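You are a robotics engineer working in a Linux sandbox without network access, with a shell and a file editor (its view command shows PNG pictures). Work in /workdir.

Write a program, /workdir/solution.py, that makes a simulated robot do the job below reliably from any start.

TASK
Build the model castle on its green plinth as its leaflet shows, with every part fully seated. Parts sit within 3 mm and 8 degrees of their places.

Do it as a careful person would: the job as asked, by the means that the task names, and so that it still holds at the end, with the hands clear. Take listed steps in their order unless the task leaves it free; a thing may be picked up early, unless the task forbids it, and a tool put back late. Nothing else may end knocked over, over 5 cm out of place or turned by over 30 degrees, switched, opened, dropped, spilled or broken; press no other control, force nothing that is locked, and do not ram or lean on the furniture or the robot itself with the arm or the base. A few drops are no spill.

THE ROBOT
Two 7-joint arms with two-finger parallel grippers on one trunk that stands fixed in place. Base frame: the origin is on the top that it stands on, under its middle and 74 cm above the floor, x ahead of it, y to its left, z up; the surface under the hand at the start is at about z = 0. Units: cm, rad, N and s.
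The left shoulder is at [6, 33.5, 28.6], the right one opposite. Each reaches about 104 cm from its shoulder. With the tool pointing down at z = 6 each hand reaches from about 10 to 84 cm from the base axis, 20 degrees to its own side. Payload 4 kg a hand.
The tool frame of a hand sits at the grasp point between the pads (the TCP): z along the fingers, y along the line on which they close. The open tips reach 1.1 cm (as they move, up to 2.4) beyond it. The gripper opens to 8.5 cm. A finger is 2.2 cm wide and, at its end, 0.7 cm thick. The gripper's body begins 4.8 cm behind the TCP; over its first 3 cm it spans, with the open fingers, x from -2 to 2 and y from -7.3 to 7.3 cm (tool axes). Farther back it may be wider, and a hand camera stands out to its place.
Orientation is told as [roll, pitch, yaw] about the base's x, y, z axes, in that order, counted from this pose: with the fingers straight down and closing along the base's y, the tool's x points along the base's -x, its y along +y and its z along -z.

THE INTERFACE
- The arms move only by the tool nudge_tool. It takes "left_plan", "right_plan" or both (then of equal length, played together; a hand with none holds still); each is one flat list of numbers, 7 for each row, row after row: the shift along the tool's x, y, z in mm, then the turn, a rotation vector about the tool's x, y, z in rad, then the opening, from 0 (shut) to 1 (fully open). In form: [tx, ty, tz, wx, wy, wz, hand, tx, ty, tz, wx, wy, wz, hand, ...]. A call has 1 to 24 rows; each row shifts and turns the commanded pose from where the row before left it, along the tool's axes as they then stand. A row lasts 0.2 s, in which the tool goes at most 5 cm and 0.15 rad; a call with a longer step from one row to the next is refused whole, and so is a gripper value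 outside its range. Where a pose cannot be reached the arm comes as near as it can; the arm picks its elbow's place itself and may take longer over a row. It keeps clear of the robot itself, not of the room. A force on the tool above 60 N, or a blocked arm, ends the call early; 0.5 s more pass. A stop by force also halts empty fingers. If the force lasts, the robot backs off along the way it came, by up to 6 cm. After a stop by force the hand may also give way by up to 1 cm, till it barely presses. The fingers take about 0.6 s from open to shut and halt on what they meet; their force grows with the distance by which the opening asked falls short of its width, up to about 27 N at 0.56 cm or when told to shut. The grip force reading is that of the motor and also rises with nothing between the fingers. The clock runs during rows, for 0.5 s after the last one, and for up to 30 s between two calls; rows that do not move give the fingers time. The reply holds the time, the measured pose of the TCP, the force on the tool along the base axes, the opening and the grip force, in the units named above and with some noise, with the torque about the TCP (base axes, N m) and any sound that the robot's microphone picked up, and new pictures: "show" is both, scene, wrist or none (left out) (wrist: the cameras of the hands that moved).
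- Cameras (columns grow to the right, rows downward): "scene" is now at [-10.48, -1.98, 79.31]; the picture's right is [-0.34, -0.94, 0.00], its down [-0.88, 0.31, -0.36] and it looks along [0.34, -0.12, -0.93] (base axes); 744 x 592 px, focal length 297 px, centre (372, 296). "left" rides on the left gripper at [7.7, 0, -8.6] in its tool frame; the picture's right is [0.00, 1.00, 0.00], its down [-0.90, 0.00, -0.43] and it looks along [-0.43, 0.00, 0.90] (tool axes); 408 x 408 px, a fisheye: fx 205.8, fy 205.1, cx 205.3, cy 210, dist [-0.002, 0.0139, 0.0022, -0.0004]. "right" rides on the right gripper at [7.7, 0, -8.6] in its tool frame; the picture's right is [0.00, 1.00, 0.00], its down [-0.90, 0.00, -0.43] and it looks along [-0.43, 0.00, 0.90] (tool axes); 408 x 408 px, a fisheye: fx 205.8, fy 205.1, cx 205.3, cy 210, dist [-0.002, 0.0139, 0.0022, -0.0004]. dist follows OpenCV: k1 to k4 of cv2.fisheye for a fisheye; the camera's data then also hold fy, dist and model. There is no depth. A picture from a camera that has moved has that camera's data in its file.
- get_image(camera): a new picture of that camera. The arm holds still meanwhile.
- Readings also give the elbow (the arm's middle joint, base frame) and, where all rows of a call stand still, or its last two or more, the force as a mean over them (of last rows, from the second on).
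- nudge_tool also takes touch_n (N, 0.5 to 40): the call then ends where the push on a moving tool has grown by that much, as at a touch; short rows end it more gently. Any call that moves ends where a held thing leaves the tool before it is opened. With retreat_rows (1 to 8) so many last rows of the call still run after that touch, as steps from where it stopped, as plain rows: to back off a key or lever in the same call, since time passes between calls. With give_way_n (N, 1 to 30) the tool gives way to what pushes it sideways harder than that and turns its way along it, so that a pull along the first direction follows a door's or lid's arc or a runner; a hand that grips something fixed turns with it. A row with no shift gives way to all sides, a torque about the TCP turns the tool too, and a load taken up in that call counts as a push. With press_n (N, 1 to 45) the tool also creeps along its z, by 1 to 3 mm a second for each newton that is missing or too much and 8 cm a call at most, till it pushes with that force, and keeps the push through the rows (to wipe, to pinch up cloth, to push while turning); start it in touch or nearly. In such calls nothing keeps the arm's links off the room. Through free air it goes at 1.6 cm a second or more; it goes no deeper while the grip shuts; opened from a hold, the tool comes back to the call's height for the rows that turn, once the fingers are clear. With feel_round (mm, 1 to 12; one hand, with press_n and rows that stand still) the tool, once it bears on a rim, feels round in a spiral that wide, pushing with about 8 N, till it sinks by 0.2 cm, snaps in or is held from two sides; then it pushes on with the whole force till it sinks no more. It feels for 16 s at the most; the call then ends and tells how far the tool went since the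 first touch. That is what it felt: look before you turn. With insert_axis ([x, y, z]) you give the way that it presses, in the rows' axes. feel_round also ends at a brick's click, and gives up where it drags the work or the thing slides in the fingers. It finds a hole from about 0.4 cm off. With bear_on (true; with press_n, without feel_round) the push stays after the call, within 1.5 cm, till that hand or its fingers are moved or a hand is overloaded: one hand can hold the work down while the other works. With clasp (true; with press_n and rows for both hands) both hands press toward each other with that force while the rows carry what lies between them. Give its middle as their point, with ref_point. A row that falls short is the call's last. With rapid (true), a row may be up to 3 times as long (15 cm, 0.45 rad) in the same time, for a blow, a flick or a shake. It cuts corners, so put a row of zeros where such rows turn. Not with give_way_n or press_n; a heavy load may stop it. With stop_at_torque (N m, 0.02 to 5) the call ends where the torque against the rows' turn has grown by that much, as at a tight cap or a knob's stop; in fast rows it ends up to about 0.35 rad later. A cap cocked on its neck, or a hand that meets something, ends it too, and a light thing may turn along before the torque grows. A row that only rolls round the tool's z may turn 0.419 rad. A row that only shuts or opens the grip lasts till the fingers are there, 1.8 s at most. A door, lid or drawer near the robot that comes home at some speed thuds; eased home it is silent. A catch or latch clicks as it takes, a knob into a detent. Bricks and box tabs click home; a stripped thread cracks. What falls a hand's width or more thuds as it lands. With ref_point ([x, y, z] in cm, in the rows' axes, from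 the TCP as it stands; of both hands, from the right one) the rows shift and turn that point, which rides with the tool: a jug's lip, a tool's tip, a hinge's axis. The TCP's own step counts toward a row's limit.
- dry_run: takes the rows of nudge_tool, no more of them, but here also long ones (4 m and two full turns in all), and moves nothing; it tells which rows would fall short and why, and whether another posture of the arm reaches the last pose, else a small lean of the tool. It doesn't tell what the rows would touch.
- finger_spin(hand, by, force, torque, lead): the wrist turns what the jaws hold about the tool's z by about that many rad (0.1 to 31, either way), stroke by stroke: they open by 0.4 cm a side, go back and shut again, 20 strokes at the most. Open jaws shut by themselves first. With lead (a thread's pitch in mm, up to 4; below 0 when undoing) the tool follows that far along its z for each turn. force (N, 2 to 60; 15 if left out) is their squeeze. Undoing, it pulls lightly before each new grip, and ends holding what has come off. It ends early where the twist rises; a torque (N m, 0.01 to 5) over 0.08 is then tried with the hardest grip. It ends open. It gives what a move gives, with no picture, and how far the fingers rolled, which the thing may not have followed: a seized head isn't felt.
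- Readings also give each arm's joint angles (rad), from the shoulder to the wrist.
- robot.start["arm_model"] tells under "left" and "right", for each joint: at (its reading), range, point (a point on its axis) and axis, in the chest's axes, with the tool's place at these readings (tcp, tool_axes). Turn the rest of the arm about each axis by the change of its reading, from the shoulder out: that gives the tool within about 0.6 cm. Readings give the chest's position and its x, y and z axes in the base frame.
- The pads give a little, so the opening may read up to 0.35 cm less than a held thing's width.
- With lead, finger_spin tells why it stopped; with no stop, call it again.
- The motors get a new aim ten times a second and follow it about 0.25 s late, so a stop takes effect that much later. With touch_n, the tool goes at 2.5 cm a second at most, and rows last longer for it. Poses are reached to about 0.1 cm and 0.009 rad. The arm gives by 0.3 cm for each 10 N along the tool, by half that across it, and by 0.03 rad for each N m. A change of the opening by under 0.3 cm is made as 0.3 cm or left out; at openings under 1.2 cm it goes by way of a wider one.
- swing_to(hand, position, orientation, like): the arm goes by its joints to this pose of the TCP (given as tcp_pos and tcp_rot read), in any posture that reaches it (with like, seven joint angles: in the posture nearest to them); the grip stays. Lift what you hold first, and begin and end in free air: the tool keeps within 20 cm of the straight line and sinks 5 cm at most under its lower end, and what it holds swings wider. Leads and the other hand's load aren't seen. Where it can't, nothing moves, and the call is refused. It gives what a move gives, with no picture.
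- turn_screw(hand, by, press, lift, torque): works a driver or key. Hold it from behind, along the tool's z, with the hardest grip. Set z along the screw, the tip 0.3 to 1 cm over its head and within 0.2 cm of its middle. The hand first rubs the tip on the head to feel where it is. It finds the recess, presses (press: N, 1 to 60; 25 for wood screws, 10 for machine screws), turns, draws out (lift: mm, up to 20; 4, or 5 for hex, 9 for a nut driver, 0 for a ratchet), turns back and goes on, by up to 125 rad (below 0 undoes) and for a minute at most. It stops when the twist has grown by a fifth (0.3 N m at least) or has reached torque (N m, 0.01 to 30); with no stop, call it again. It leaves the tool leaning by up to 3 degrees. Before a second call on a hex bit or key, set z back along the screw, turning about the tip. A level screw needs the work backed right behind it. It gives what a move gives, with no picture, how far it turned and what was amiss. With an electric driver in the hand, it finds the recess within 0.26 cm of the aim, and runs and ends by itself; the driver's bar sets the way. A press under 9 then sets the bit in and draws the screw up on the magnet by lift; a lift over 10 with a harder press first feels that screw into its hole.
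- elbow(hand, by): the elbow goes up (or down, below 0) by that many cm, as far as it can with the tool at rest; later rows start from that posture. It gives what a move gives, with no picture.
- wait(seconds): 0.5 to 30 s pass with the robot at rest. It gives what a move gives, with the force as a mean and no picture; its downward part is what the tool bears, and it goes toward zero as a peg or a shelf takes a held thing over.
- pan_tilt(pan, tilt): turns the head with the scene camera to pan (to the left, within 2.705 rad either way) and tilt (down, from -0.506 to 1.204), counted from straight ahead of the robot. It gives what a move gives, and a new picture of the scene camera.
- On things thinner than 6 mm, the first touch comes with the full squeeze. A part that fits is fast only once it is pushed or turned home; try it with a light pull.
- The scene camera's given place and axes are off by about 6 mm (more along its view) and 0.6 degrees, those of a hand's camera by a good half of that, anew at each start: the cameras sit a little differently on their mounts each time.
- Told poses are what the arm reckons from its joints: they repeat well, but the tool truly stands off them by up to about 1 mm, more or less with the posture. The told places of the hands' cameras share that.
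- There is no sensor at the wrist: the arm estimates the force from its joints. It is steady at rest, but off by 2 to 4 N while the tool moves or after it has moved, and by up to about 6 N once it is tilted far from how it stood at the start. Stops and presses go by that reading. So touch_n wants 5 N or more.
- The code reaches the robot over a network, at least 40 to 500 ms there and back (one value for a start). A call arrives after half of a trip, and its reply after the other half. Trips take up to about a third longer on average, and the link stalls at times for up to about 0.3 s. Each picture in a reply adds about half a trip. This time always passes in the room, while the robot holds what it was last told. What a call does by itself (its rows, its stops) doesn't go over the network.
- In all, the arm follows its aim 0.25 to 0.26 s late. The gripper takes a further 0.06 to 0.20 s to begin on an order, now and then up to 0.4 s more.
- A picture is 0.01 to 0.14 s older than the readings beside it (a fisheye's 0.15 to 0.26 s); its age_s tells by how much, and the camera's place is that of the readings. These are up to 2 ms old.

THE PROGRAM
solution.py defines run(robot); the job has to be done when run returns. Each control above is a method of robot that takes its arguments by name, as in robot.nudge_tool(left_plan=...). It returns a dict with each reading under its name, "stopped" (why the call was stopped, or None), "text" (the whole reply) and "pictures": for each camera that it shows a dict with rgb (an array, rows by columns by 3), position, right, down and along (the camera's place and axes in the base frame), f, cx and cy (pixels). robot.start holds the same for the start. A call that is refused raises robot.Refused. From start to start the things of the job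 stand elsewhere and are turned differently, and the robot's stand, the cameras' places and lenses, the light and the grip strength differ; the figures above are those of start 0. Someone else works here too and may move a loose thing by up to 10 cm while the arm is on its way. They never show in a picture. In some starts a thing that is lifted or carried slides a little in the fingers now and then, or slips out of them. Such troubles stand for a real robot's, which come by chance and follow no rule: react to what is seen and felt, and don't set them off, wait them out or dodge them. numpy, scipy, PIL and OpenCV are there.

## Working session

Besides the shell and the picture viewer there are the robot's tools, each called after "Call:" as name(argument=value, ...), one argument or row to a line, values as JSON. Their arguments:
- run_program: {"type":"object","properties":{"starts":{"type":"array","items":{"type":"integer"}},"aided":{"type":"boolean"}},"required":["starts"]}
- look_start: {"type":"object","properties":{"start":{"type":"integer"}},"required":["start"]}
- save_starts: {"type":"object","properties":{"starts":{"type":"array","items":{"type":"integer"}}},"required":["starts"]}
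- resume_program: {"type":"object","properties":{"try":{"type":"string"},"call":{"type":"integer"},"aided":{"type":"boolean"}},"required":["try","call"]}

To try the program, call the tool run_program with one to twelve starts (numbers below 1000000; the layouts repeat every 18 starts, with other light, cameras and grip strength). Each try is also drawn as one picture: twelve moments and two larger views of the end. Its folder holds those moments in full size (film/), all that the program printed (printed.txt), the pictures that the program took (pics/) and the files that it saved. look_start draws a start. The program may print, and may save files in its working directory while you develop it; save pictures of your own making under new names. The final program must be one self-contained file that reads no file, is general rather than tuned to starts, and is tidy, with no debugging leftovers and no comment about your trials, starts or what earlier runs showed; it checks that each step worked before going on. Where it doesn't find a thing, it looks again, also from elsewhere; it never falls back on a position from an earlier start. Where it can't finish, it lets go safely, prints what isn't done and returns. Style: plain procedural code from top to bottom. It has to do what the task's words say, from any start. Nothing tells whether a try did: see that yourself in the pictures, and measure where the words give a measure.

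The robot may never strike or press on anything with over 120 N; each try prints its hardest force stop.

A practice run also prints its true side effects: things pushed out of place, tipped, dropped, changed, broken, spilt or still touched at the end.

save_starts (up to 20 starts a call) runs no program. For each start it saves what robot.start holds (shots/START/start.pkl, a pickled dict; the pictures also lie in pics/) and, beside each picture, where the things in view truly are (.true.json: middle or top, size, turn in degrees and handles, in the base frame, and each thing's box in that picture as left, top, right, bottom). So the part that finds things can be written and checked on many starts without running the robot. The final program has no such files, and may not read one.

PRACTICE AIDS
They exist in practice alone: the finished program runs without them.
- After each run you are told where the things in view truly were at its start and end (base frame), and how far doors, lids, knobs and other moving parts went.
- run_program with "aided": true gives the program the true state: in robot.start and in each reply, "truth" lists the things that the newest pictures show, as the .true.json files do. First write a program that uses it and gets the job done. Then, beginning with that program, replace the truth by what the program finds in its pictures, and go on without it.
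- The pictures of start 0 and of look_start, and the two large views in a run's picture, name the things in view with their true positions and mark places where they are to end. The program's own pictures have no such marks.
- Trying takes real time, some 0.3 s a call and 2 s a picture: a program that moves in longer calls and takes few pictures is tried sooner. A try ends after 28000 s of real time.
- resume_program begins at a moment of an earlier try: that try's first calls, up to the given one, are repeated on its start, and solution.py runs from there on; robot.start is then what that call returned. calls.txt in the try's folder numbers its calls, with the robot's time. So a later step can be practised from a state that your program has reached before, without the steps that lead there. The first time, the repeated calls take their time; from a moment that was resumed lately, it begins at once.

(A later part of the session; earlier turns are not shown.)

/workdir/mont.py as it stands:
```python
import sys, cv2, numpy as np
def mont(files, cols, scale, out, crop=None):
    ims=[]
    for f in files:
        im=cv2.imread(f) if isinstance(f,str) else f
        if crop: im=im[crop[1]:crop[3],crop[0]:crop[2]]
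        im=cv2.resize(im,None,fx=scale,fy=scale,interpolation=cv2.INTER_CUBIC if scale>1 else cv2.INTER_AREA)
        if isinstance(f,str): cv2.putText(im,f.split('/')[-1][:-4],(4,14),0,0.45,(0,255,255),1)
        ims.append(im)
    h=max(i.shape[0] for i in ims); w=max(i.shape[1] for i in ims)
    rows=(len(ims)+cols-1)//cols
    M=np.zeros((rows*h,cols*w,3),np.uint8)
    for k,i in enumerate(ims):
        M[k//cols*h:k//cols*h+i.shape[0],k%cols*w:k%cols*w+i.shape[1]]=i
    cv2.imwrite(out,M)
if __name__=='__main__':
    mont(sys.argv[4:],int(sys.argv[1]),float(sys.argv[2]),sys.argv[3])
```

```bash
cd /workdir; cat src/70_handling.py
```

```text
# ---------------------------------------------------------------- keeping track of the parts

def loose_parts():
    return [p for p in S.parts if not any(p is q for q in (*S.built.values(), *S.held.values()))]


def holder_of(part):
    return next((hand for hand in HANDS if S.held[hand] is part), None)


def lose(part, where):
    part.pose, part.last_seen, part.views, part.searches = None, where, [], 0
    S.disturbed = True


def note_holder(part):
    """Where a part that can't stand alone is seen standing beside the plinth, there is its holder."""
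    for holder in S.holders:
        if holder.part is part and abs(part.pose[2, 2]) > 0.9 and ground(centre(part)) < PLINTH_TOP:
            foot = apply(part.pose, UP * part.shape.middle[2]) * (1, 1, 0)
            holder.pose = shift(*foot + UP * ground(foot)) @ turn(z=np.arctan2(part.pose[1, 0], part.pose[0, 0]))


def things_near(point, without):
    """The shapes and poses of what may hide something at a point."""
    return [(p.shape, p.pose) for p in S.parts + S.holders
            if p is not without and p.pose is not None and norm(centre(p) - point) < 14]


def views_round(hand, point, count=3, turn_by=0.0, out=11.0, height=23.0):
    """Close views of a point from several sides."""
    park(OTHER[hand])
    views, toward = [], np.arctan2(*(tool(hand)[:2, 3] - point[:2])[::-1]) + turn_by
    for k in range(count):
        for aside, far, up in ((0, out, 0), (0.6, out, 0), (-0.6, out, 0), (0, 4, 2), (0, out, 7)):
            angle = toward + 2 * np.pi * k / count + aside
            eye = np.r_[point[:2] + far * np.array([np.cos(angle), np.sin(angle)]), height + up]
            view = look_from(hand, eye, point)
            if view:
                views.append(view)
                break
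    return views


def recheck(views, point):
    """Fits the loose parts round a point anew; one that the views don't confirm counts as lost."""
    for part in loose_parts():
        if part.pose is not None and norm(centre(part) - point) < 15:
            seen, others = nearest_views(views, centre(part), 7), things_near(centre(part), part)
            if len(seen) >= 2:
                again = Record(**vars(part))
                best_fit(again, [part.pose], seen, others)
                rate(again, seen, others)
                dbg('recheck', part.name, part.rating, again.rating, again.support, centre(again) - centre(part), truth_error(part))
                if again.rating < 0.72 * min(part.rating, 0.7):
                    lose(part, centre(part))
                elif norm(centre(again) - centre(part)) > 0.3:
                    part.pose, part.views = again.pose, []


def least_rating(part):
    """How well a part has to fit the views; one that has long been looked for gets the benefit of the doubt."""
    return FAIR_RATING if part.searches < 4 else LEAST_RATING


def adopt(lost, found, views):
    """Gives lost parts the poses of those that were found; a doubtful find only tells where to look."""
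    for find in sorted(found, key=lambda find: -find.rating):
        part = next(p for p in lost if p.pose is None and p.name == find.name)
        if find.rating > least_rating(part):
            part.pose, part.rating, part.support = find.pose, find.rating, find.support
            part.views = nearest_views(views, centre(part), 4)
            note_holder(part)
        elif part.last_seen is None:
            part.last_seen = centre(find)


def on_seat(part, step, views):
    """What the views show of a part on or about the seat of a step."""
    seat = seat_of(step)
    find, others = Record(name=part.name, shape=part.shape), things_near(seat[:3, 3], part)
    fit = fit_about(part.shape, seat, views, others)
    find.pose, find.support = fit.pose, fit.support
    rate(find, views, others)
    return find


def hand_near(point):
    return HANDS[int(point[1] < 0)]


def look_closer(find, views, known):
    """The best fit of a doubtful find in close views, which are added to the others."""
    spot = centre(find) * (1, 1, 0)
    close = views_round(hand_near(spot), spot, 4)
    if len(close) < 4:
        close += views_round(OTHER[hand_near(spot)], spot, 4, 0.8)
    close, views[:] = close + nearest_views(views, spot, 3), views + close
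    better = find_parts({find.name: 1}, close, spot[:2] - 12, (24, 24), known)
    dbg('closer', find.name, find.rating, spot, [(f.rating, centre(f), truth_error(f)) for f in better])
    return better


def find_lost(part, step):
    """Looks for a part whose place is unknown: where it was last seen, then all over the table."""
    part.searches += 1
    if part.searches <= 2 and part.last_seen is not None:
        spot = part.last_seen * (1, 1, 0)
        hand = hand_near(spot) if part.searches == 1 else OTHER[hand_near(spot)]
        views = views_round(hand, spot, 5, part.searches, height=26)
        recheck(views, spot)
        corner, size = spot[:2] - 20, (40, 40)
    else:
        views = view_table(offset=(-3, 7)[part.searches % 2])
        corner, size = S.table[:2, 3] - TABLE_SIZE[::-1] / 2, TABLE_SIZE[::-1]
    lost, known = [p for p in loose_parts() if p.pose is None], [p for p in S.parts if p.pose is not None]
    found = find_parts(Counter(p.name for p in lost), views, corner, size, known) if views else []
    if part.name == STEPS[step][0] and not any(find.name == part.name and find.rating > GOOD_RATING for find in found):
        seated = on_seat(part, step, views)
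        dbg('on seat', seated.rating, seated.support)
        if seated.rating > max([0.5] + [find.rating for find in found if find.name == part.name]):
            found = [seated] + [find for find in found if find.name != part.name]
    for find in [find for find in found if find.rating < FAIR_RATING + 0.05]:
        found = [other for other in found if other is not find]
        found += look_closer(find, views, known + found)
    dbg('search', part.searches, [(f.name, f.rating, centre(f), truth_error(f)) for f in found])
    adopt(lost, found, views)


def inspect(hand, part):
    """Looks closely at a part and at what stands round it."""
    middle = centre(part)
    views = views_round(hand, middle)
    recheck(views, middle)
    if part.pose is not None:
        part.views = views + part.views[:4]
        polish(part, part.views, things_near(middle, part))
        at_rest = settled(part.shape, part.pose)
        if distance(part.shape, part.pose, at_rest) < (0.4 if -0.35 < hovering(part.shape, part.pose) < 0 else 0.25):
            part.pose = at_rest
        note_holder(part)
        dbg('inspected', part.name, len(views), part.rating, part.support, centre(part) - middle, truth_error(part))
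        if part.rating < least_rating(part) - 0.02:
            lose(part, middle)


# ---------------------------------------------------------------- taking and leaving

# How a part may have slid between the pads: along the tool's x and z, and turned about its y.
SMALL_SLIDES = [(0, 0, 0), (0.5, 0, 0), (-0.5, 0, 0), (0, 0.5, 0), (0, 1.0, 0), (0, -0.4, 0), (0, 0, 0.17), (0, 0, -0.17)]
LONG_SLIDES = list(product([0], np.arange(0, 3.1, 0.6), (0, 0.2, -0.2)))
LOOSE_HOLD = (0.3, 0.04, 0.3, 0.006, 0.1, 0.008), (6, 5, 4, 3, 2, 2)


def fit_hold(hand, views, start, slides, spread, reaches):
    """Fits a held part, which the pads leave free to slide and to turn about their axis, from poses near start."""
    part, at = S.held[hand], tool(hand)
    others = things_near(centre(part), part)
    fits = [fit_pose(part.shape, at @ shift(x=x, z=z) @ turn(y=angle) @ inv(at) @ start, views, spread, reaches, others,
                     axes=at[:3, :3]) for x, z, angle in slides]
    return max(fits, key=lambda fit: fit.support + 0.3 * coloured(part.shape, fit.pose, views, others))


def by_pole(hand, view, *ranges):
    """A held flag's pose: where a view best shows its red pole and the pole's end.

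    The ranges tell how far it may have moved along the tool's x, y and z, and turned about its y.
    """
    at, red = tool(hand), redness(view.smooth)
    moves = np.array(list(product(*ranges)))
    poses = np.tile(np.eye(4), (len(moves), 1, 1))
    poses[:, :3, :3], poses[:, :3, 3] = Rotation.from_rotvec(moves[:, 3:] * (0, 1, 0)).as_matrix(), moves[:, :3]
    poses = at @ poses @ S.held[hand].as_taken
    tips, axes = poses[:, :3, 3], poses[:, :3, 2]
    across = np.cross(axes, unit(tips - camera_pose(view)[:3, 3]))
    sine = norm(across)[:, None]
    pole, end = tips + axes * np.arange(0.2, 3, 0.3)[:, None, None], tips - axes * 0.14 * np.sqrt(sine ** -2 - 1)
    middle, left, right = (sample(red, project(view, pole + unit(across) * aside)).sum(0) for aside in (0, 0.4, -0.4))
    within, beyond = (sample(red, project(view, end + axes / sine * along)) for along in (0.2, -0.2))
    return poses[np.argmax(((2 * middle - left - right) / 8 + within - beyond) / (1 + moves[:, 0] ** 2))]


def refine_hold(hand, view):
    """Corrects a held part's place by the hand's own view, which tells little about depth and tilt.

    Tells whether the part looks as if it had slid.
    """
    part, at = S.held[hand], tool(hand)
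    part.pose = at @ part.as_taken
    if part.name == "flag":
        part.pose = by_pole(hand, view, np.arange(-0.8, 0.81, 0.02), np.arange(-0.14, 0.15, 0.02), [0], [0])
        part.in_hand = inv(at) @ part.pose
        dbg('hold flag', part.in_hand[:3, 3] - part.as_taken[:3, 3], truth_error(part), show=(view, [(part.shape, part.pose)]))
        return True
    near = fit_hold(hand, [view], part.pose, [(0, 0, 0)], (0.1, 0.04, 0.015, 0.004, 0.015, 0.005), (4, 3, 2, 2))
    free = fit_hold(hand, [view], part.pose, SMALL_SLIDES + LONG_SLIDES[9::3], *LOOSE_HOLD)
    apart = np.median(norm(project(view, apply(free.pose, part.shape.skin)) - project(view, apply(near.pose, part.shape.skin))))
    dbg('hold', part.name, near.support, free.support, apart, (inv(at) @ near.pose)[:3, 3] - part.as_taken[:3, 3], truth_error(part, near.pose), show=(view, [(part.shape, near.pose), (part.shape, free.pose)]))
    part.pose, part.in_hand = near.pose, inv(at) @ near.pose
    return apart > 2 and free.support > 1.25 * near.support


def agreement(part, pose, views):
    """How well the views confirm a part's pose, each with the small error that its camera may have."""
    others = things_near(centre(part), part)
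    fits = [fit_pose(part.shape, pose, [view], [0.1] * 3 + [0.006] * 3, (4, 3, 2), others) for view in views]
    return np.mean([fit.support for fit in fits])


def measure_hold(hand, views):
    """Finds a held part by views from both hands; tells how far it has slid."""
    part, at = S.held[hand], tool(hand)
    part.pose = at @ part.as_taken
    if part.name == "flag" and abs(part.pose[:3, 2] @ at[:3, 2]) > 0.6 and part.pose[2, 2] > 0.9:
        pose = by_pole(hand, views[-1], np.arange(-1, 1.01, 0.05), [0], np.arange(-0.6, 2.8, 0.08), np.arange(-0.3, 0.31, 0.02))
        sure = True
    else:
        pose = part.pose
        for slides in (SMALL_SLIDES + LONG_SLIDES[3:], SMALL_SLIDES, SMALL_SLIDES):
            pose = fit_hold(hand, views, pose, slides, *LOOSE_HOLD).pose
        sure = agreement(part, pose, views) > max(1.1 * agreement(part, part.pose, views), 0.3)
    slid = distance(part.shape, pose, part.pose)
    dbg('measured', slid, agreement(part, pose, views), agreement(part, part.pose, views), truth_error(part), truth_error(part, pose), show=(views[-1], [(part.shape, part.pose), (part.shape, pose)]))
    slid *= sure and slid > (0.2 if part.failures else 0.45)
    if slid:
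        dbg('SLID', slid)
        part.pose, part.as_taken = pose, inv(at) @ pose
        part.grip = Record(pose=inv(part.as_taken), width=opening(hand))
    part.in_hand = part.as_taken
    return slid


def side_view(hand):
    """A view of a held part from the other hand, as nearly along the line between the pads as can be; or None."""
    at, target = tool(hand), centre(S.held[hand])
    toward = unit((6, -SIDE[hand] * 33, target[2]) - target)
    ways = [unit(np.array([np.cos(a), np.sin(a), rise])) for a in np.arange(16) * np.pi / 8 for rise in (0.45, 0.8)]
    for way in sorted(ways, key=lambda way: -abs(way @ at[:3, 1]) - 0.3 * way @ toward):
        sight = np.linspace(target + 3 * way, target + 20 * way, 18)
        if abs(way @ at[:3, 1]) > 0.45 and box_gap(hand_boxes(opening(hand))[-3:], at, sight) > 1:
            view = look_from(OTHER[hand], sight[-1], target)
            if view:
                return view
    return None


def feel_toward(hand, goal, step=0.2):
    """Moves slowly till the tool meets something; tells how far it stayed short of the goal."""
    play(hand, line(S.command[hand], goal, step=step), touch_n=6)
    return norm(tool(hand)[:3, 3] - goal[:3, 3])


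def close_on(hand, part, grip, to_ground=False):
    """Goes from the stand-off to a grip on a part, or on till the tips all but touch the ground, and shuts the fingers."""
    start, goal = S.command[hand], part.pose @ grip.pose
    move(hand, goal @ shift(z=-STAND_OFF * 0.8))
    short = feel_toward(hand, goal, step=0.45)
    if short < 0.35:
        if to_ground:
            feel_toward(hand, goal @ shift(z=0.6), step=0.1)
            dbg('ground', (inv(goal) @ tool(hand))[:3, 3], S.reading[hand + '_force'], bool(S.reading['stopped']))
            move(hand, S.command[hand] @ shift(z=tip_reach(opening(hand)) - tip_reach(grip.width) - 0.04))
        set_fingers(hand, 0)
    dbg('closed', short, bool(S.reading['stopped']), opening(hand), grip.width, S.reading[hand + '_force'])
    if short >= 0.35 or abs(opening(hand) - grip.width + 0.05) > min(0.4, grip.width * 0.3):
        set_fingers(hand, max(grip.width + LET_GO, opening(hand) + 0.4))
        move(hand, start, step=1.5)
        raise Trouble(f"the {hand} hand did not get hold of the {part.name}")
    off = inv(tool(hand)) @ goal
    part.in_hand = part.as_taken = shift(x=off[0, 3], z=off[2, 3]) @ turn(y=rotvec(off)[1]) @ inv(grip.pose)
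    S.held[hand], part.grip, part.views, part.failures, part.by_its_edge = part, grip, [], 0, to_ground


def take(part, pick):
    """Picks a part up."""
    part.pose = part.pose @ pick.spin
    hand, goal = pick.hand, part.pose @ pick.pose
    park(OTHER[hand])
    set_fingers(hand, pick.width + pick.play)
    travel(hand, goal @ shift(z=-STAND_OFF), [goal, shift(z=STAND_OFF) @ goal], margin=min(pick.margin, 1.0))
    view, others = photograph(hand), things_near(centre(part), part)
    now = fit_pose(part.shape, part.pose, [view], (0.15, 0.15, 0.01, 0.005, 0.005, 0.03), (6, 4, 3, 2), others)
    colour = coloured(part.shape, now.pose, [view], others)
    dbg('before grip', now.support, colour, apply(now.pose, part.shape.middle) - centre(part), truth_error(part, now.pose), show=(view, [(part.shape, now.pose)]))
    if now.support + 0.3 * colour < 0.75 * min(part.rating, 0.7) or distance(part.shape, now.pose, part.pose) > 0.5:
        part.views = []
        raise Trouble(f"the {part.name} is not where it was seen")
    part.pose = by_pennant(part, now.pose, [view])
    try:
        close_on(hand, part, pick, to_ground=pick.depth < 0.6 and ground_gap(hand_boxes(pick.width), goal) < 0.35)
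    except Trouble:
        part.misses += 1
        lose(part, centre(part))
        S.dead_ends.append((hand, goal @ shift(z=-STAND_OFF)))
        raise
    move(hand, shift(z=STAND_OFF) @ S.command[hand], step=1.0)


def let_go(hand, wider):
    """Opens the fingers and draws them back."""
    set_fingers(hand, opening(hand) + wider)
    S.held[hand] = None
    move(hand, S.command[hand] @ shift(z=-STAND_OFF), step=1.5)


def carry_over(hand, part, pose, height):
    """Brings a held part to some height over a pose."""
    park(OTHER[hand])
    goal = pose @ inv(part.in_hand)
    travel(hand, shift(z=height) @ goal, [goal, goal @ shift(z=-STAND_OFF)], margin=1.0)


def set_down(hand, part, pose):
    """Sets a held part on the table."""
    carry_over(hand, part, pose, STAND_OFF)
    feel_toward(hand, shift(z=-0.6) @ pose @ inv(part.in_hand), step=0.3)
    part.pose = settled(part.shape, tool(hand) @ part.in_hand)
    let_go(hand, PLAY)


def lay_aside(hand):
    """Puts a held part down on a free spot just as it hangs, with the tool pointing down."""
    part = S.held[hand]
    for pose in free_spots(part, turn(y=np.pi) @ part.in_hand):
        at = pose @ inv(part.in_hand)
        at = shift(z=max(0.3 - ground_gap(hand_boxes(opening(hand)), at), 0)) @ at
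        if find_route(hand, shift(z=STAND_OFF) @ at, [at], margin=1.0, tidy=False):
            return set_down(hand, part, at @ part.in_hand)
    go_home(hand)
    raise Trouble(f"there is no room for the {part.name}")


def hand_over(giver, part, grip, pose):
    """Passes a held part to the other hand."""
    taker = OTHER[giver]
    park(taker)
    goal = pose @ inv(part.in_hand)
    travel(giver, goal, [goal @ shift(z=-STAND_OFF)])
    part.pose = tool(giver) @ part.in_hand
    goal = part.pose @ grip.pose
    set_fingers(taker, grip.width + PLAY)
    travel(taker, goal @ shift(z=-STAND_OFF), [goal], margin=0.4)
    views = [photograph(giver), photograph(taker)]
    measure_hold(giver, views)
    part.pose = fit_pose(part.shape, part.pose, views, (0.15, 0.15, 0.15, 0.02, 0.02, 0.02), (4, 3, 2)).pose
    dbg('offered', truth_error(part), show=(views[1], [(part.shape, part.pose)]))
    close_on(taker, part, grip)
    let_go(giver, LET_GO)
    park(giver)


def drag(part, step):
    """Draws a part that can't be gripped to more open ground, with the shut finger tips pressed on it."""
    plan, part.misses = plan_drag(part, step), 0
    if plan is None:
        S.dead_ends = []
        raise Trouble(f"the {part.name} can't be reached")
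    hand, pose, way = plan
    dbg('DRAG', hand, pose[:3, 3], slant(pose), way)
    park(OTHER[hand])
    set_fingers(hand, 0)
    travel(hand, pose @ shift(z=-STAND_OFF), [pose, *line(pose, shift(*way) @ pose)], margin=0.3)
    S.dead_ends.append((hand, pose @ shift(z=-STAND_OFF)))
    lose(part, centre(part) + way / 2)
    if feel_toward(hand, pose @ shift(z=0.7), step=0.3) < 1.5:
        at = S.command[hand]
        play(hand, line(at, shift(*way) @ at, least=20), press_n=7, insert_axis=(-at[2, :3]).tolist())
        dbg('dragged', tool(hand)[:3, 3] - at[:3, 3], S.reading[hand + '_force'], S.reading['stopped'])
    move(hand, S.command[hand] @ shift(z=-STAND_OFF), step=1.5)


def recover():
    """After a mishap: backs the hands away from whatever they are near."""
    S.command = {hand: tool(hand) for hand in HANDS}
    for hand in sorted(HANDS, key=lambda hand: S.held[hand] is not None):
        at = tool(hand)
        if box_gap(hand_boxes(opening(hand)), at, obstacles(hand)) < 2.5 or at[2, 3] < 14:
            back = shift(z=STAND_OFF) @ at if S.held[hand] else at @ shift(z=-STAND_OFF)
            if feel_toward(hand, back, step=0.5) > 3:  # a push that eases is felt as a touch, too
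                feel_toward(hand, back, step=0.5)


# ---------------------------------------------------------------- seating a part

SEATED = 0.14  # how far over its seat a part may seem to be when it is down
DROPS_IN = {"portcullis": 2.0, "flag": 0.6}  # heights from which deep seats take their parts for sure
FIRST_SEARCH = (0, 0, 0.12, -0.12)  # along the tool's x, where the pads leave a part free
WIDER_SEARCH = (0, 0.09, -0.09, 0.18, -0.18, 0.27, -0.27, 0.36, -0.36)


def fit_plinth(views):
    return fit_pose(PLINTH, S.plinth, views, (0.2, 0.2, 0.015, 0.0005, 0.0005, 0.006), (6, 4, 3, 2),
                    things_near(S.plinth[:3, 3], None))


def sight_plinth(views):
    """Fits the plinth anew, and tells whether it stands as it did. The board is loose; all on it goes with it."""
    fit = fit_plinth(views)
    rough = find_plinth(views) if fit.support < 0.36 and views else None
    if rough is not None:
        wide = fit_pose(PLINTH, rough, views, (1, 1, 0.015, 0.0005, 0.0005, 0.05), (12, 9, 6, 4, 3, 2))
        fit = wide if wide.support > 1.2 * fit.support else fit
    drift, pushed = fit.pose @ inv(S.plinth), distance(PLINTH, fit.pose, S.plinth) > 0.7
    dbg('plinth', fit.support, fit.pose[:3, 3] - S.plinth[:3, 3], 1000 * rotvec(drift)[2], 'PUSHED' * bool(pushed))
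    if fit.support > 0.25:
        on_board = [p for p in loose_parts() + S.holders if pushed and p.pose is not None and ground(centre(p)) > 0]
        for thing in [*S.built.values(), *on_board]:
            thing.pose, thing.views = drift @ thing.pose, []
        S.plinth = fit.pose
    return fit.support > 0.25 and not pushed


def measure_from_aside(hand, view):
    """How far a part held over the plinth has slid; it is turned to the other hand's camera if need be."""
    part, hover = S.held[hand], S.command[hand]
    second, turn_back = side_view(hand), []
    for yaw in (1.5, -1.5):
        path = not second and not turn_back and find_route(hand, turned(shift(z=2) @ hover, yaw * UP))
        if path and play(hand, path):
            part.pose, turn_back = tool(hand) @ part.in_hand, [hover, *path][-2::-1]
            view, second = photograph(hand), side_view(hand)
    slid = 0.0
    if second:
        second.told = S.plinth @ inv(fit_plinth([second]).pose) @ second.told
        play(OTHER[hand], second.way_back)
        slid = measure_hold(hand, [view, second])
    play(hand, turn_back)
    dbg('aside', bool(second), len(turn_back))
    return slid


def sight_seat(hand, step, from_aside=False):
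    """Finds the held part and its seat in one view, so that the camera's errors are the same for both.

    Where the part may have slid, the other hand takes a second view.
    """
    view, below, part = photograph(hand), STEPS[step][1], S.held[hand]
    in_question = refine_hold(hand, view)
    if not sight_plinth([view]):
        S.disturbed = True
        raise Trouble("the plinth is not where it was seen")
    if below is not None:
        base = S.built[below]
        fit = fit_pose(base.shape, base.pose, [view], (0.05, 0.05, 0.015, 0.002, 0.002, 0.004), (3, 2, 2),
                       things_near(centre(base), base), prior=seat_of(below))
        dbg('base', fit.support, apply(fit.pose, base.shape.middle) - apply(seat_of(below), base.shape.middle))
        base.pose = fit.pose
    if from_aside and (in_question or part.failures or part.name in HOLDERS):
        slid = measure_from_aside(hand, view)
        part.failures += 2 * (slid > 0.8)
        if slid > 0.5:
            raise Trouble(f"the {part.name} has slid in the {hand} hand")


def feel_in(hand, part, step, spin):
    """Feels for the seat with a held part that hangs over it; tells at what height it is in, or None."""
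    _, below, _, depth = STEPS[step]

    def aim(height, aside=(0, 0)):
        return shift(*tool(hand)[:2, :2] @ aside, height) @ seat_of(step) @ spin @ inv(part.in_hand)

    def press(**options):
        play(hand, [S.command[hand]] * 3, press_n=12, insert_axis=(-tool(hand)[2, :3]).tolist(), **options)

    def over_seat():
        return apply(inv(seat_of(step)), (tool(hand) @ part.in_hand)[:3, 3])[2]

    move(hand, aim(over_seat()))
    if feel_toward(hand, aim(depth + 0.7), step=0.5) > 0.4:
        return None
    for attempt, along in enumerate(WIDER_SEARCH if part.failures else FIRST_SEARCH):
        aside = along, 0.05 * np.sin(2.4 * (attempt + part.failures)) * bool(along)
        sight_seat(hand, step)
        move(hand, aim(over_seat() - 0.35, aside))
        feel_toward(hand, aim(-0.3, aside), step=0.15)
        dbg('touch', attempt, apply(inv(seat_of(step)), (tool(hand) @ part.in_hand)[:3, 3]), S.reading[hand + '_force'], bool(S.reading['stopped']), truth_error(part, None, step))
        if over_seat() > depth + 0.35:
            return None
        if over_seat() > SEATED:
            press()
            dbg('pressed', over_seat(), S.reading[hand + '_force'], truth_error(part, None, step))
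        if over_seat() > depth - 0.15 and below is None and attempt % 3 == 2:
            press(feel_round=2)
            dbg('felt', over_seat(), bool(S.reading['stopped']), truth_error(part, None, step))
        height = over_seat()
        if height < DROPS_IN.get(part.name, min(0.43 * depth, 0.4)):
            return height
        if height > depth - 0.15:  # it stands on the rim, which tells how far it sticks out of the fingers
            part.in_hand = part.as_taken = inv(tool(hand)) @ shift(z=depth - height) @ tool(hand) @ part.as_taken
        move(hand, shift(z=depth + 0.7 - over_seat()) @ S.command[hand], step=0.5)
    return None


def insert(hand, part, step, spin):
    """Lowers a held part into its seat, aiming by the hand's camera and by touch."""
    skyline = max([PLINTH_TOP + 1] + [apply(p.pose, p.shape.skin)[:, 2].max() for p in S.built.values()])
    carry_over(hand, part, seat_of(step) @ spin, skyline + SAG + 1.5 - seat_of(step)[2, 3])
    hover = S.command[hand][2, 3]
    sight_seat(hand, step, from_aside=True)
    height = feel_in(hand, part, step, spin)
    if height is None:
        part.failures += 1
        S.disturbed |= part.failures == 2
        move(hand, shift(z=hover - S.command[hand][2, 3]) @ S.command[hand], step=1.0)
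        raise Trouble(f"the {part.name} does not go in")
    part.pose, S.built[step] = seat_of(step), part
    let_go(hand, LET_GO)
    if height > SEATED or astray(step, [photograph(hand)]) is not None:
        check_castle(hand, [step])


def fit_about(shape, seat, views, others):
    """The best fit of a part that may have come to rest over its seat, beside it or askew."""
    starts = [seat, shift(z=0.6) @ seat] + [seat @ shift(z=0.3) @ turn(*lean) for lean in np.vstack([np.eye(3), -np.eye(3)]) * 0.12]
    spread = (0.08, 0.08, 0.3, 0.05, 0.05, 0.05)
    if len(views) > 2:
        spread = (0.3, 0.3, 0.3, 0.1, 0.1, 0.1)
        starts += [seat @ shift(*aside, 0.5) for aside in ((0.8, 0), (-0.8, 0), (0, 0.8), (0, -0.8))]
    return max((fit_pose(shape, start, views, spread, (5, 4, 3, 2), others) for start in starts), key=lambda fit: fit.support)


def astray(step, views):
    """Where the views show the part of a step if that is not its seat; else None."""
    part, seat = S.built[step], seat_of(step)
    others = things_near(centre(part), part)
    seated = fit_pose(part.shape, seat, views, (0.05, 0.05, 0.02, 0.004, 0.004, 0.01), (3, 2, 2), others)
    free = fit_about(part.shape, seat, views, others)
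    at_middle, anywhere, least = (0.35, 0.44, 0.27) if len(views) > 2 else (0.28, 0.52, 0.2)
    off = norm(apply(free.pose, part.shape.middle) - apply(seat, part.shape.middle))
    moved = off > at_middle or distance(part.shape, free.pose, seat) > anywhere
    pennant = by_pennant(part, free.pose, views)
    twist = abs(rotvec(inv(seat) @ pennant)[2]) if part.shape.turns == 1 else 0
    dbg('seat', step, len(views), seated.support, free.support, off, distance(part.shape, free.pose, seat), coloured(part.shape, seat, views, others), twist, truth_error(part, None, step), show=(views[0], [(part.shape, seated.pose), (part.shape, free.pose)]))
    if seated.support < least or twist > 0.09 or moved and free.support > 1.1 * seated.support:
        return pennant
    return None


def unbuild(step):
    """Counts the part of a step, and all that rests on it, as loose again."""
    part = S.built.pop(step)
    part.views = []
    for later in list(S.built):
        if later in S.built and STEPS[later][1] == step:
            unbuild(later)


def check_castle(hand, steps):
    """Looks at the castle from all round; parts that are not in their seats count as loose again.

    A part that bears another is partly hidden, and is in its seat if that one is.
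    """
    views = views_round(hand, S.plinth[:3, 3] + 3 * UP, 4, out=14, height=27)
    if len(views) < 3:
        views += views_round(OTHER[hand], S.plinth[:3, 3] + 3 * UP, 4, out=14, height=27)
    sight_plinth(views)
    S.disturbed = False
    for step in sorted(steps, reverse=True):
        hidden = any(later > step and STEPS[later][1] in (step, STEPS[step][1] or -1) for later in S.built)
        pose = None if hidden or step not in S.built else astray(step, views)
        if pose is not None:
            dbg('UNSEATED', step)
            print(f"the {STEPS[step][0]} is not in its seat")
            S.built[step].pose = pose
            unbuild(step)
```

```bash
cd /workdir; cat src/90_main.py; grep -n "def by_pennant" -A32 src/30_finding.py; grep -n "flag" src/10_shapes.py src/60_planning.py src/30_finding.py
```

```text
# ---------------------------------------------------------------- the job

def begin(robot):
    """Takes over the robot and what it tells of itself."""
    S.robot, S.reading = robot, robot.start
    S.arm_model = {hand: {key: np.array(value) for key, value in robot.start["arm_model"][hand].items()}
                   for hand in HANDS}
    S.chest, S.robot_points = np.array(robot.start["chest position"]), robot_points()
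    S.command = {hand: tool(hand) for hand in HANDS}
    S.camera_place = {hand: apply(inv(tool(hand)), robot.start["pictures"][hand]["position"]) for hand in HANDS}
    S.grip, S.held = dict.fromkeys(HANDS, 1.0), dict.fromkeys(HANDS)
    S.mount = {camera: np.eye(4) for camera in (*HANDS, "scene")}
    S.wood, S.parts, S.holders, S.built, S.dead_ends = {}, [], [], {}, []
    S.disturbed = False  # whether something has happened that may have upset the castle


def survey():
    """Finds the plinth and the leaflet, calibrates the cameras and gives views of the whole table."""
    for pans in ((0.3, -0.3), (0.0, 0.7, -0.7), (0.15, -0.15)):
        views = overview(pans)
        S.table = S.plinth = find_plinth(views)
        if S.plinth is not None:
            break
        for hand in HANDS:
            move(hand, shift(-4, SIDE[hand] * 4) @ S.command[hand])
    else:
        raise Trouble("the plinth was not found")
    S.leaflet = find_leaflet(views)
    close = []
    park_both()
    for hand in HANDS:
        park(OTHER[hand])
        close += view_plinth(hand)
    views = view_table()
    park("left")
    views += overview((0.3, -0.3))
    S.plinth = find_plinth(close)
    calibrate(close + views)
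    S.table = S.plinth
    measure_wood(close + views)
    S.leaflet = find_leaflet(views)
    return close + views


def take_stock(views):
    """Finds all the parts of the kit."""
    S.parts = [Record(name=name, shape=SHAPES[name], pose=None, last_seen=None, searches=0, misses=0) for name, *_ in STEPS]
    S.holders = [Record(shape=HOLDERS[p.name], pose=None, part=p) for p in S.parts if p.name in HOLDERS]
    found = find_parts(Counter(p.name for p in S.parts), views, S.table[:2, 3] - (32, 56), (66, 112))
    adopt(S.parts, found, views)
    dbg('stock', [round(f.rating, 2) for f in found])


def fetch(step):
    """Takes up a part for a step; one that can't be gripped where it lies is drawn away from there."""
    plans = [(p, plan_pick(p, step)) for p in loose_parts() if p.name == STEPS[step][0] and p.pose is not None]
    if not plans:
        raise Trouble(f"no {STEPS[step][0]} was found")
    part, pick = min(plans, key=lambda plan: plan[1].cost if plan[1] else np.inf)
    hand = pick.hand if pick else hand_near(centre(part))
    inspect(hand, part)
    if part.pose is None or to_look_for(step):
        return
    pick = plan_pick(part, step, hand)
    if pick is None or part.misses >= 2 and pick.margin < 0.2:
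        return drag(part, step)
    dbg('pick', pick.hand, pick.action, pick.width, pick.cost, pick.margin, slant(pick.pose), slant(part.pose @ pick.spin @ pick.pose))
    return take(part, pick)


def bring_on(hand, step):
    """Does the best thing that can be done with the part in a hand; one that keeps failing is gripped anew."""
    part = S.held[hand]
    regrip = part.failures >= (5 if part.name in HOLDERS else 2)
    for action, test in ways_on(part, step)[1]:
        how = None if action == "place" and regrip else test(hand, part.grip)
        if how is not None:
            dbg('action', action)
            if action == "place":
                return insert(hand, part, step, how)
            return set_down(hand, part, how) if action == "set down" else hand_over(hand, part, *how)
    dbg('action', 'aside')
    return lay_aside(hand)


def steps_left():
    return [step for step in range(len(STEPS)) if step not in S.built]


def to_look_for(step):
    """A lost part that is worth a search now, or None; one that a step needs is worth more searches."""
    needed = not any(p.name == STEPS[step][0] and p.pose is not None for p in loose_parts())
    return next((p for p in loose_parts() if p.pose is None and p.searches < (5 if needed and p.name == STEPS[step][0] else 2)), None)


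def work_on(step):
    """Does the next thing that a step of the leaflet needs."""
    hand, lost = next((hand for hand in HANDS if S.held[hand]), None), to_look_for(step)
    if S.disturbed:
        check_castle(OTHER[hand or "left"], S.built)
    elif hand and S.held[hand].name != STEPS[step][0]:
        lay_aside(hand)
    elif hand:
        bring_on(hand, step)
    elif lost:
        find_lost(lost, step)
    else:
        fetch(step)
    if not steps_left():
        check_castle(hand, S.built)


def build():
    """Carries out the leaflet's steps in their order, trying again where something goes wrong."""
    tries, told = Counter(), set()
    while steps_left() and tries[steps_left()[0]] < 30:
        step = steps_left()[0]
        if not tries[step]:
            dbg('STEP', step, STEPS[step][0])
            S.dead_ends = []
        tries[step] += 1
        try:
            work_on(step)
        except Trouble as trouble:
            if (step, str(trouble)) not in told:
                told.add((step, str(trouble)))
                print(f"{STEPS[step][0]}: {trouble}")
            with suppress(Trouble):
                recover()


def clear_away():
    """Puts down what a hand still holds and takes the hands away from the castle."""
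    for hand in HANDS * 2:
        with suppress(Trouble):
            recover()
            if S.held[hand]:
                lay_aside(hand)
            park(hand)


def run(robot):
    for shape in SHAPES.values():
        shape.templates, shape.grips = list(templates(shape)), grips(shape)
    begin(robot)
    try:
        take_stock(survey())
    except Trouble as trouble:
        print(f"Nothing is built: {trouble}")
        return
    build()
    clear_away()
    print("Not done: " + ", ".join(STEPS[step][0] for step in steps_left()) if steps_left() else "The castle is built.")
244:def by_pennant(part, pose, views):
245-    """A flag's pose, turned on its pole to where the views show most red; the pennant is too thin for edges."""
246-    if part.name != "flag":
247-        return pose
248-    pennant = part.shape.skin[part.shape.skin[:, 0] > 0.9] * (1, 0, 1)
249-    poses = [pose @ turn(z=angle) for angle in np.arange(-0.4, 0.41, 0.01)]
250-    points = np.array([apply(pose, pennant) for pose in poses])
251-    red = sum(likeness(view, sample(view.smooth, project(view, points)))[..., PART_COLOURS.index("red")] for view in views)
252-    return poses[ndimage.gaussian_filter1d(red.mean(1), 2).argmax()]
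253-
254-
255-def by_lattice(pose, views):
256-    """A portcullis's pose, turned over if the views show its bars at the end where its plain band should be."""
257-    x, z = np.meshgrid(np.arange(-15, 15) * 0.13, np.arange(0.1, 1.2, 0.15))
258-
259-    def bars(pose):
260-        rows = [sample(view.smooth, project(view, apply(pose, np.dstack([x, 0 * x, z])))).sum(-1) for view in views]
261-        return abs((np.array(rows) * np.exp(2j * np.pi * x / 0.65)).sum(-1)).sum()
262-
263-    return max(pose, pose @ shift(z=7.3) @ turn(y=np.pi), key=bars)
264-
265-
266-def by_merlons(pose, views, others):
267-    """The long wall's pose, moved along by whole merlons to where the views best show its ends."""
268-    def merit(pose):
269-        fit = fit_pose(SHAPES["long wall"], pose, views, [0.01] * 3 + [0.001] * 3, (2,), others)
270-        return fit.support + 0.3 * coloured(SHAPES["long wall"], pose, views, others)
271-
272-    return max((pose @ shift(x=1.8 * k) for k in range(-3, 4)), key=merit)
273-
274-
275-def rate(part, views, others=()):
276-    """Rates a fitted part by its edges, its colour and its footing."""
src/10_shapes.py:157:    "flag": make_shape(
src/10_shapes.py:164:HOLDERS = {"portcullis": make_shape([block(3.2, 1.6, 0, 1.3)]), "flag": make_shape([block(2.2, 2.2, 0, 1.5)])}
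src/10_shapes.py:183:    ("flag", 13, shift(z=1.2), 1.5),
src/60_planning.py:42:    """A part's grips; a flag that has fallen over can also be held by its pole with the pads level."""
src/60_planning.py:44:    if part.name != "flag" or part.pose[2, 2] > 0.9:
src/60_planning.py:263:    A flag's pole would roll away from under them, so they go on its pennant.
src/60_planning.py:266:    flat = skin[part.shape.skin[:, 0] > 0.7] if part.name == "flag" else skin
src/30_finding.py:70:            level += cv2.warpAffine(plan, warp, tuple(size), flags=cv2.INTER_LINEAR | cv2.WARP_INVERSE_MAP)
src/30_finding.py:97:        tops = shape.skin if shape.colour == "red" else faces_up(shape, pose)  # the flag shows next to nothing from above
src/30_finding.py:245:    """A flag's pose, turned on its pole to where the views show most red; the pennant is too thin for edges."""
src/30_finding.py:246:    if part.name != "flag":
src/30_finding.py:313:    if part.name == "flag":
```

```bash
cd /workdir; echo '{}' > scen.json; cat summ.py; cat rv.py
```

```text
import sys,re,glob
for d in sorted(sum((glob.glob('runs/%s*'%a) for a in sys.argv[1:]),[])):
    try: L=open(d+'/dbg.txt').read().split('\n')
    except OSError: continue
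    out=[]
    for l in L:
        b=l.split('| ',1)[-1]
        if b.startswith('STEP'): out.append(' | '+b.split()[1]+':')
        elif b.startswith('pick'): out.append(b.split()[1][0].upper())
        elif b.startswith('action'): out.append({'p':'','s':'D','h':'H','a':'A'}[b[7]])
        elif b.startswith('touch'): out.append('t')
        elif b.startswith('felt'): out.append('f')
        elif b.startswith('TROUBLE'): out.append('!')
        elif b.startswith('SLID'): out.append('~')
        elif b.startswith('UNSEAT'): out.append('U'+b.split()[1])
        elif b.startswith('swing'): out.append('@')
        elif b.startswith('search'): out.append('?')
    print(d[5:],''.join(out))
"""rebuild views of a run: RV('018_start36').view(n)"""
from devrun import *
import devrun as D, json, glob, dev
from PIL import Image
from ov import draw, load_ov
from mont import mont
class RV:
    def __init__(s,run):
        s.d=glob.glob('/workdir/runs/%s*'%run)[0]; s.L=dev.read(s.d); s.run=run; s.R=[]; last={}
        for name,kw,r in s.L: last={**last,**r}; s.R.append(last)
        st=s.L[0][2]
        S.arm_model={h:{k:np.array(v) for k,v in st['arm_model'][h].items()} for h in HANDS}; S.chest=np.array(st['chest position']); S.robot_points=robot_points()
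        s.log=[l for l in open(s.d+'/dbg.txt').read().split('\n') if l[:4].strip().isdigit()]
        fs=sorted((f for f in glob.glob(s.d+'/pics/*.png') if not f.split('/')[-1].startswith('000_')),key=lambda f:int(f.split('/')[-1].split('_')[0]))
        ns=[n for n,(name,kw,r) in enumerate(s.L) if name in('get_image','pan_tilt')]; assert len(ns)==len(fs),(len(ns),len(fs)); s.files=dict(zip(ns,fs))
    def ov(s,n): return load_ov(s.run,n)
    def images(s,a,b): return [n for n in range(a,b+1) if s.L[n][0]=='get_image']
    def view(s,n):
        cam=s.L[n][1]['camera']; f=s.files[n][:-4]
        p=json.load(open(f+'.json')); p['rgb']=np.array(Image.open(f+'.png').convert('RGB')); S.reading=s.R[n]
        v=make_view(p,cam); v.blockers=[(FIXED_BOXES,np.eye(4))]+[b for h in HANDS for b in arm_blockers(h,h==cam)]
        v.truth=s.R[n]['truth']; v.n=n; return v
    def find(s,word): return [(int(l[:4]),l) for l in s.log if word in l]
```

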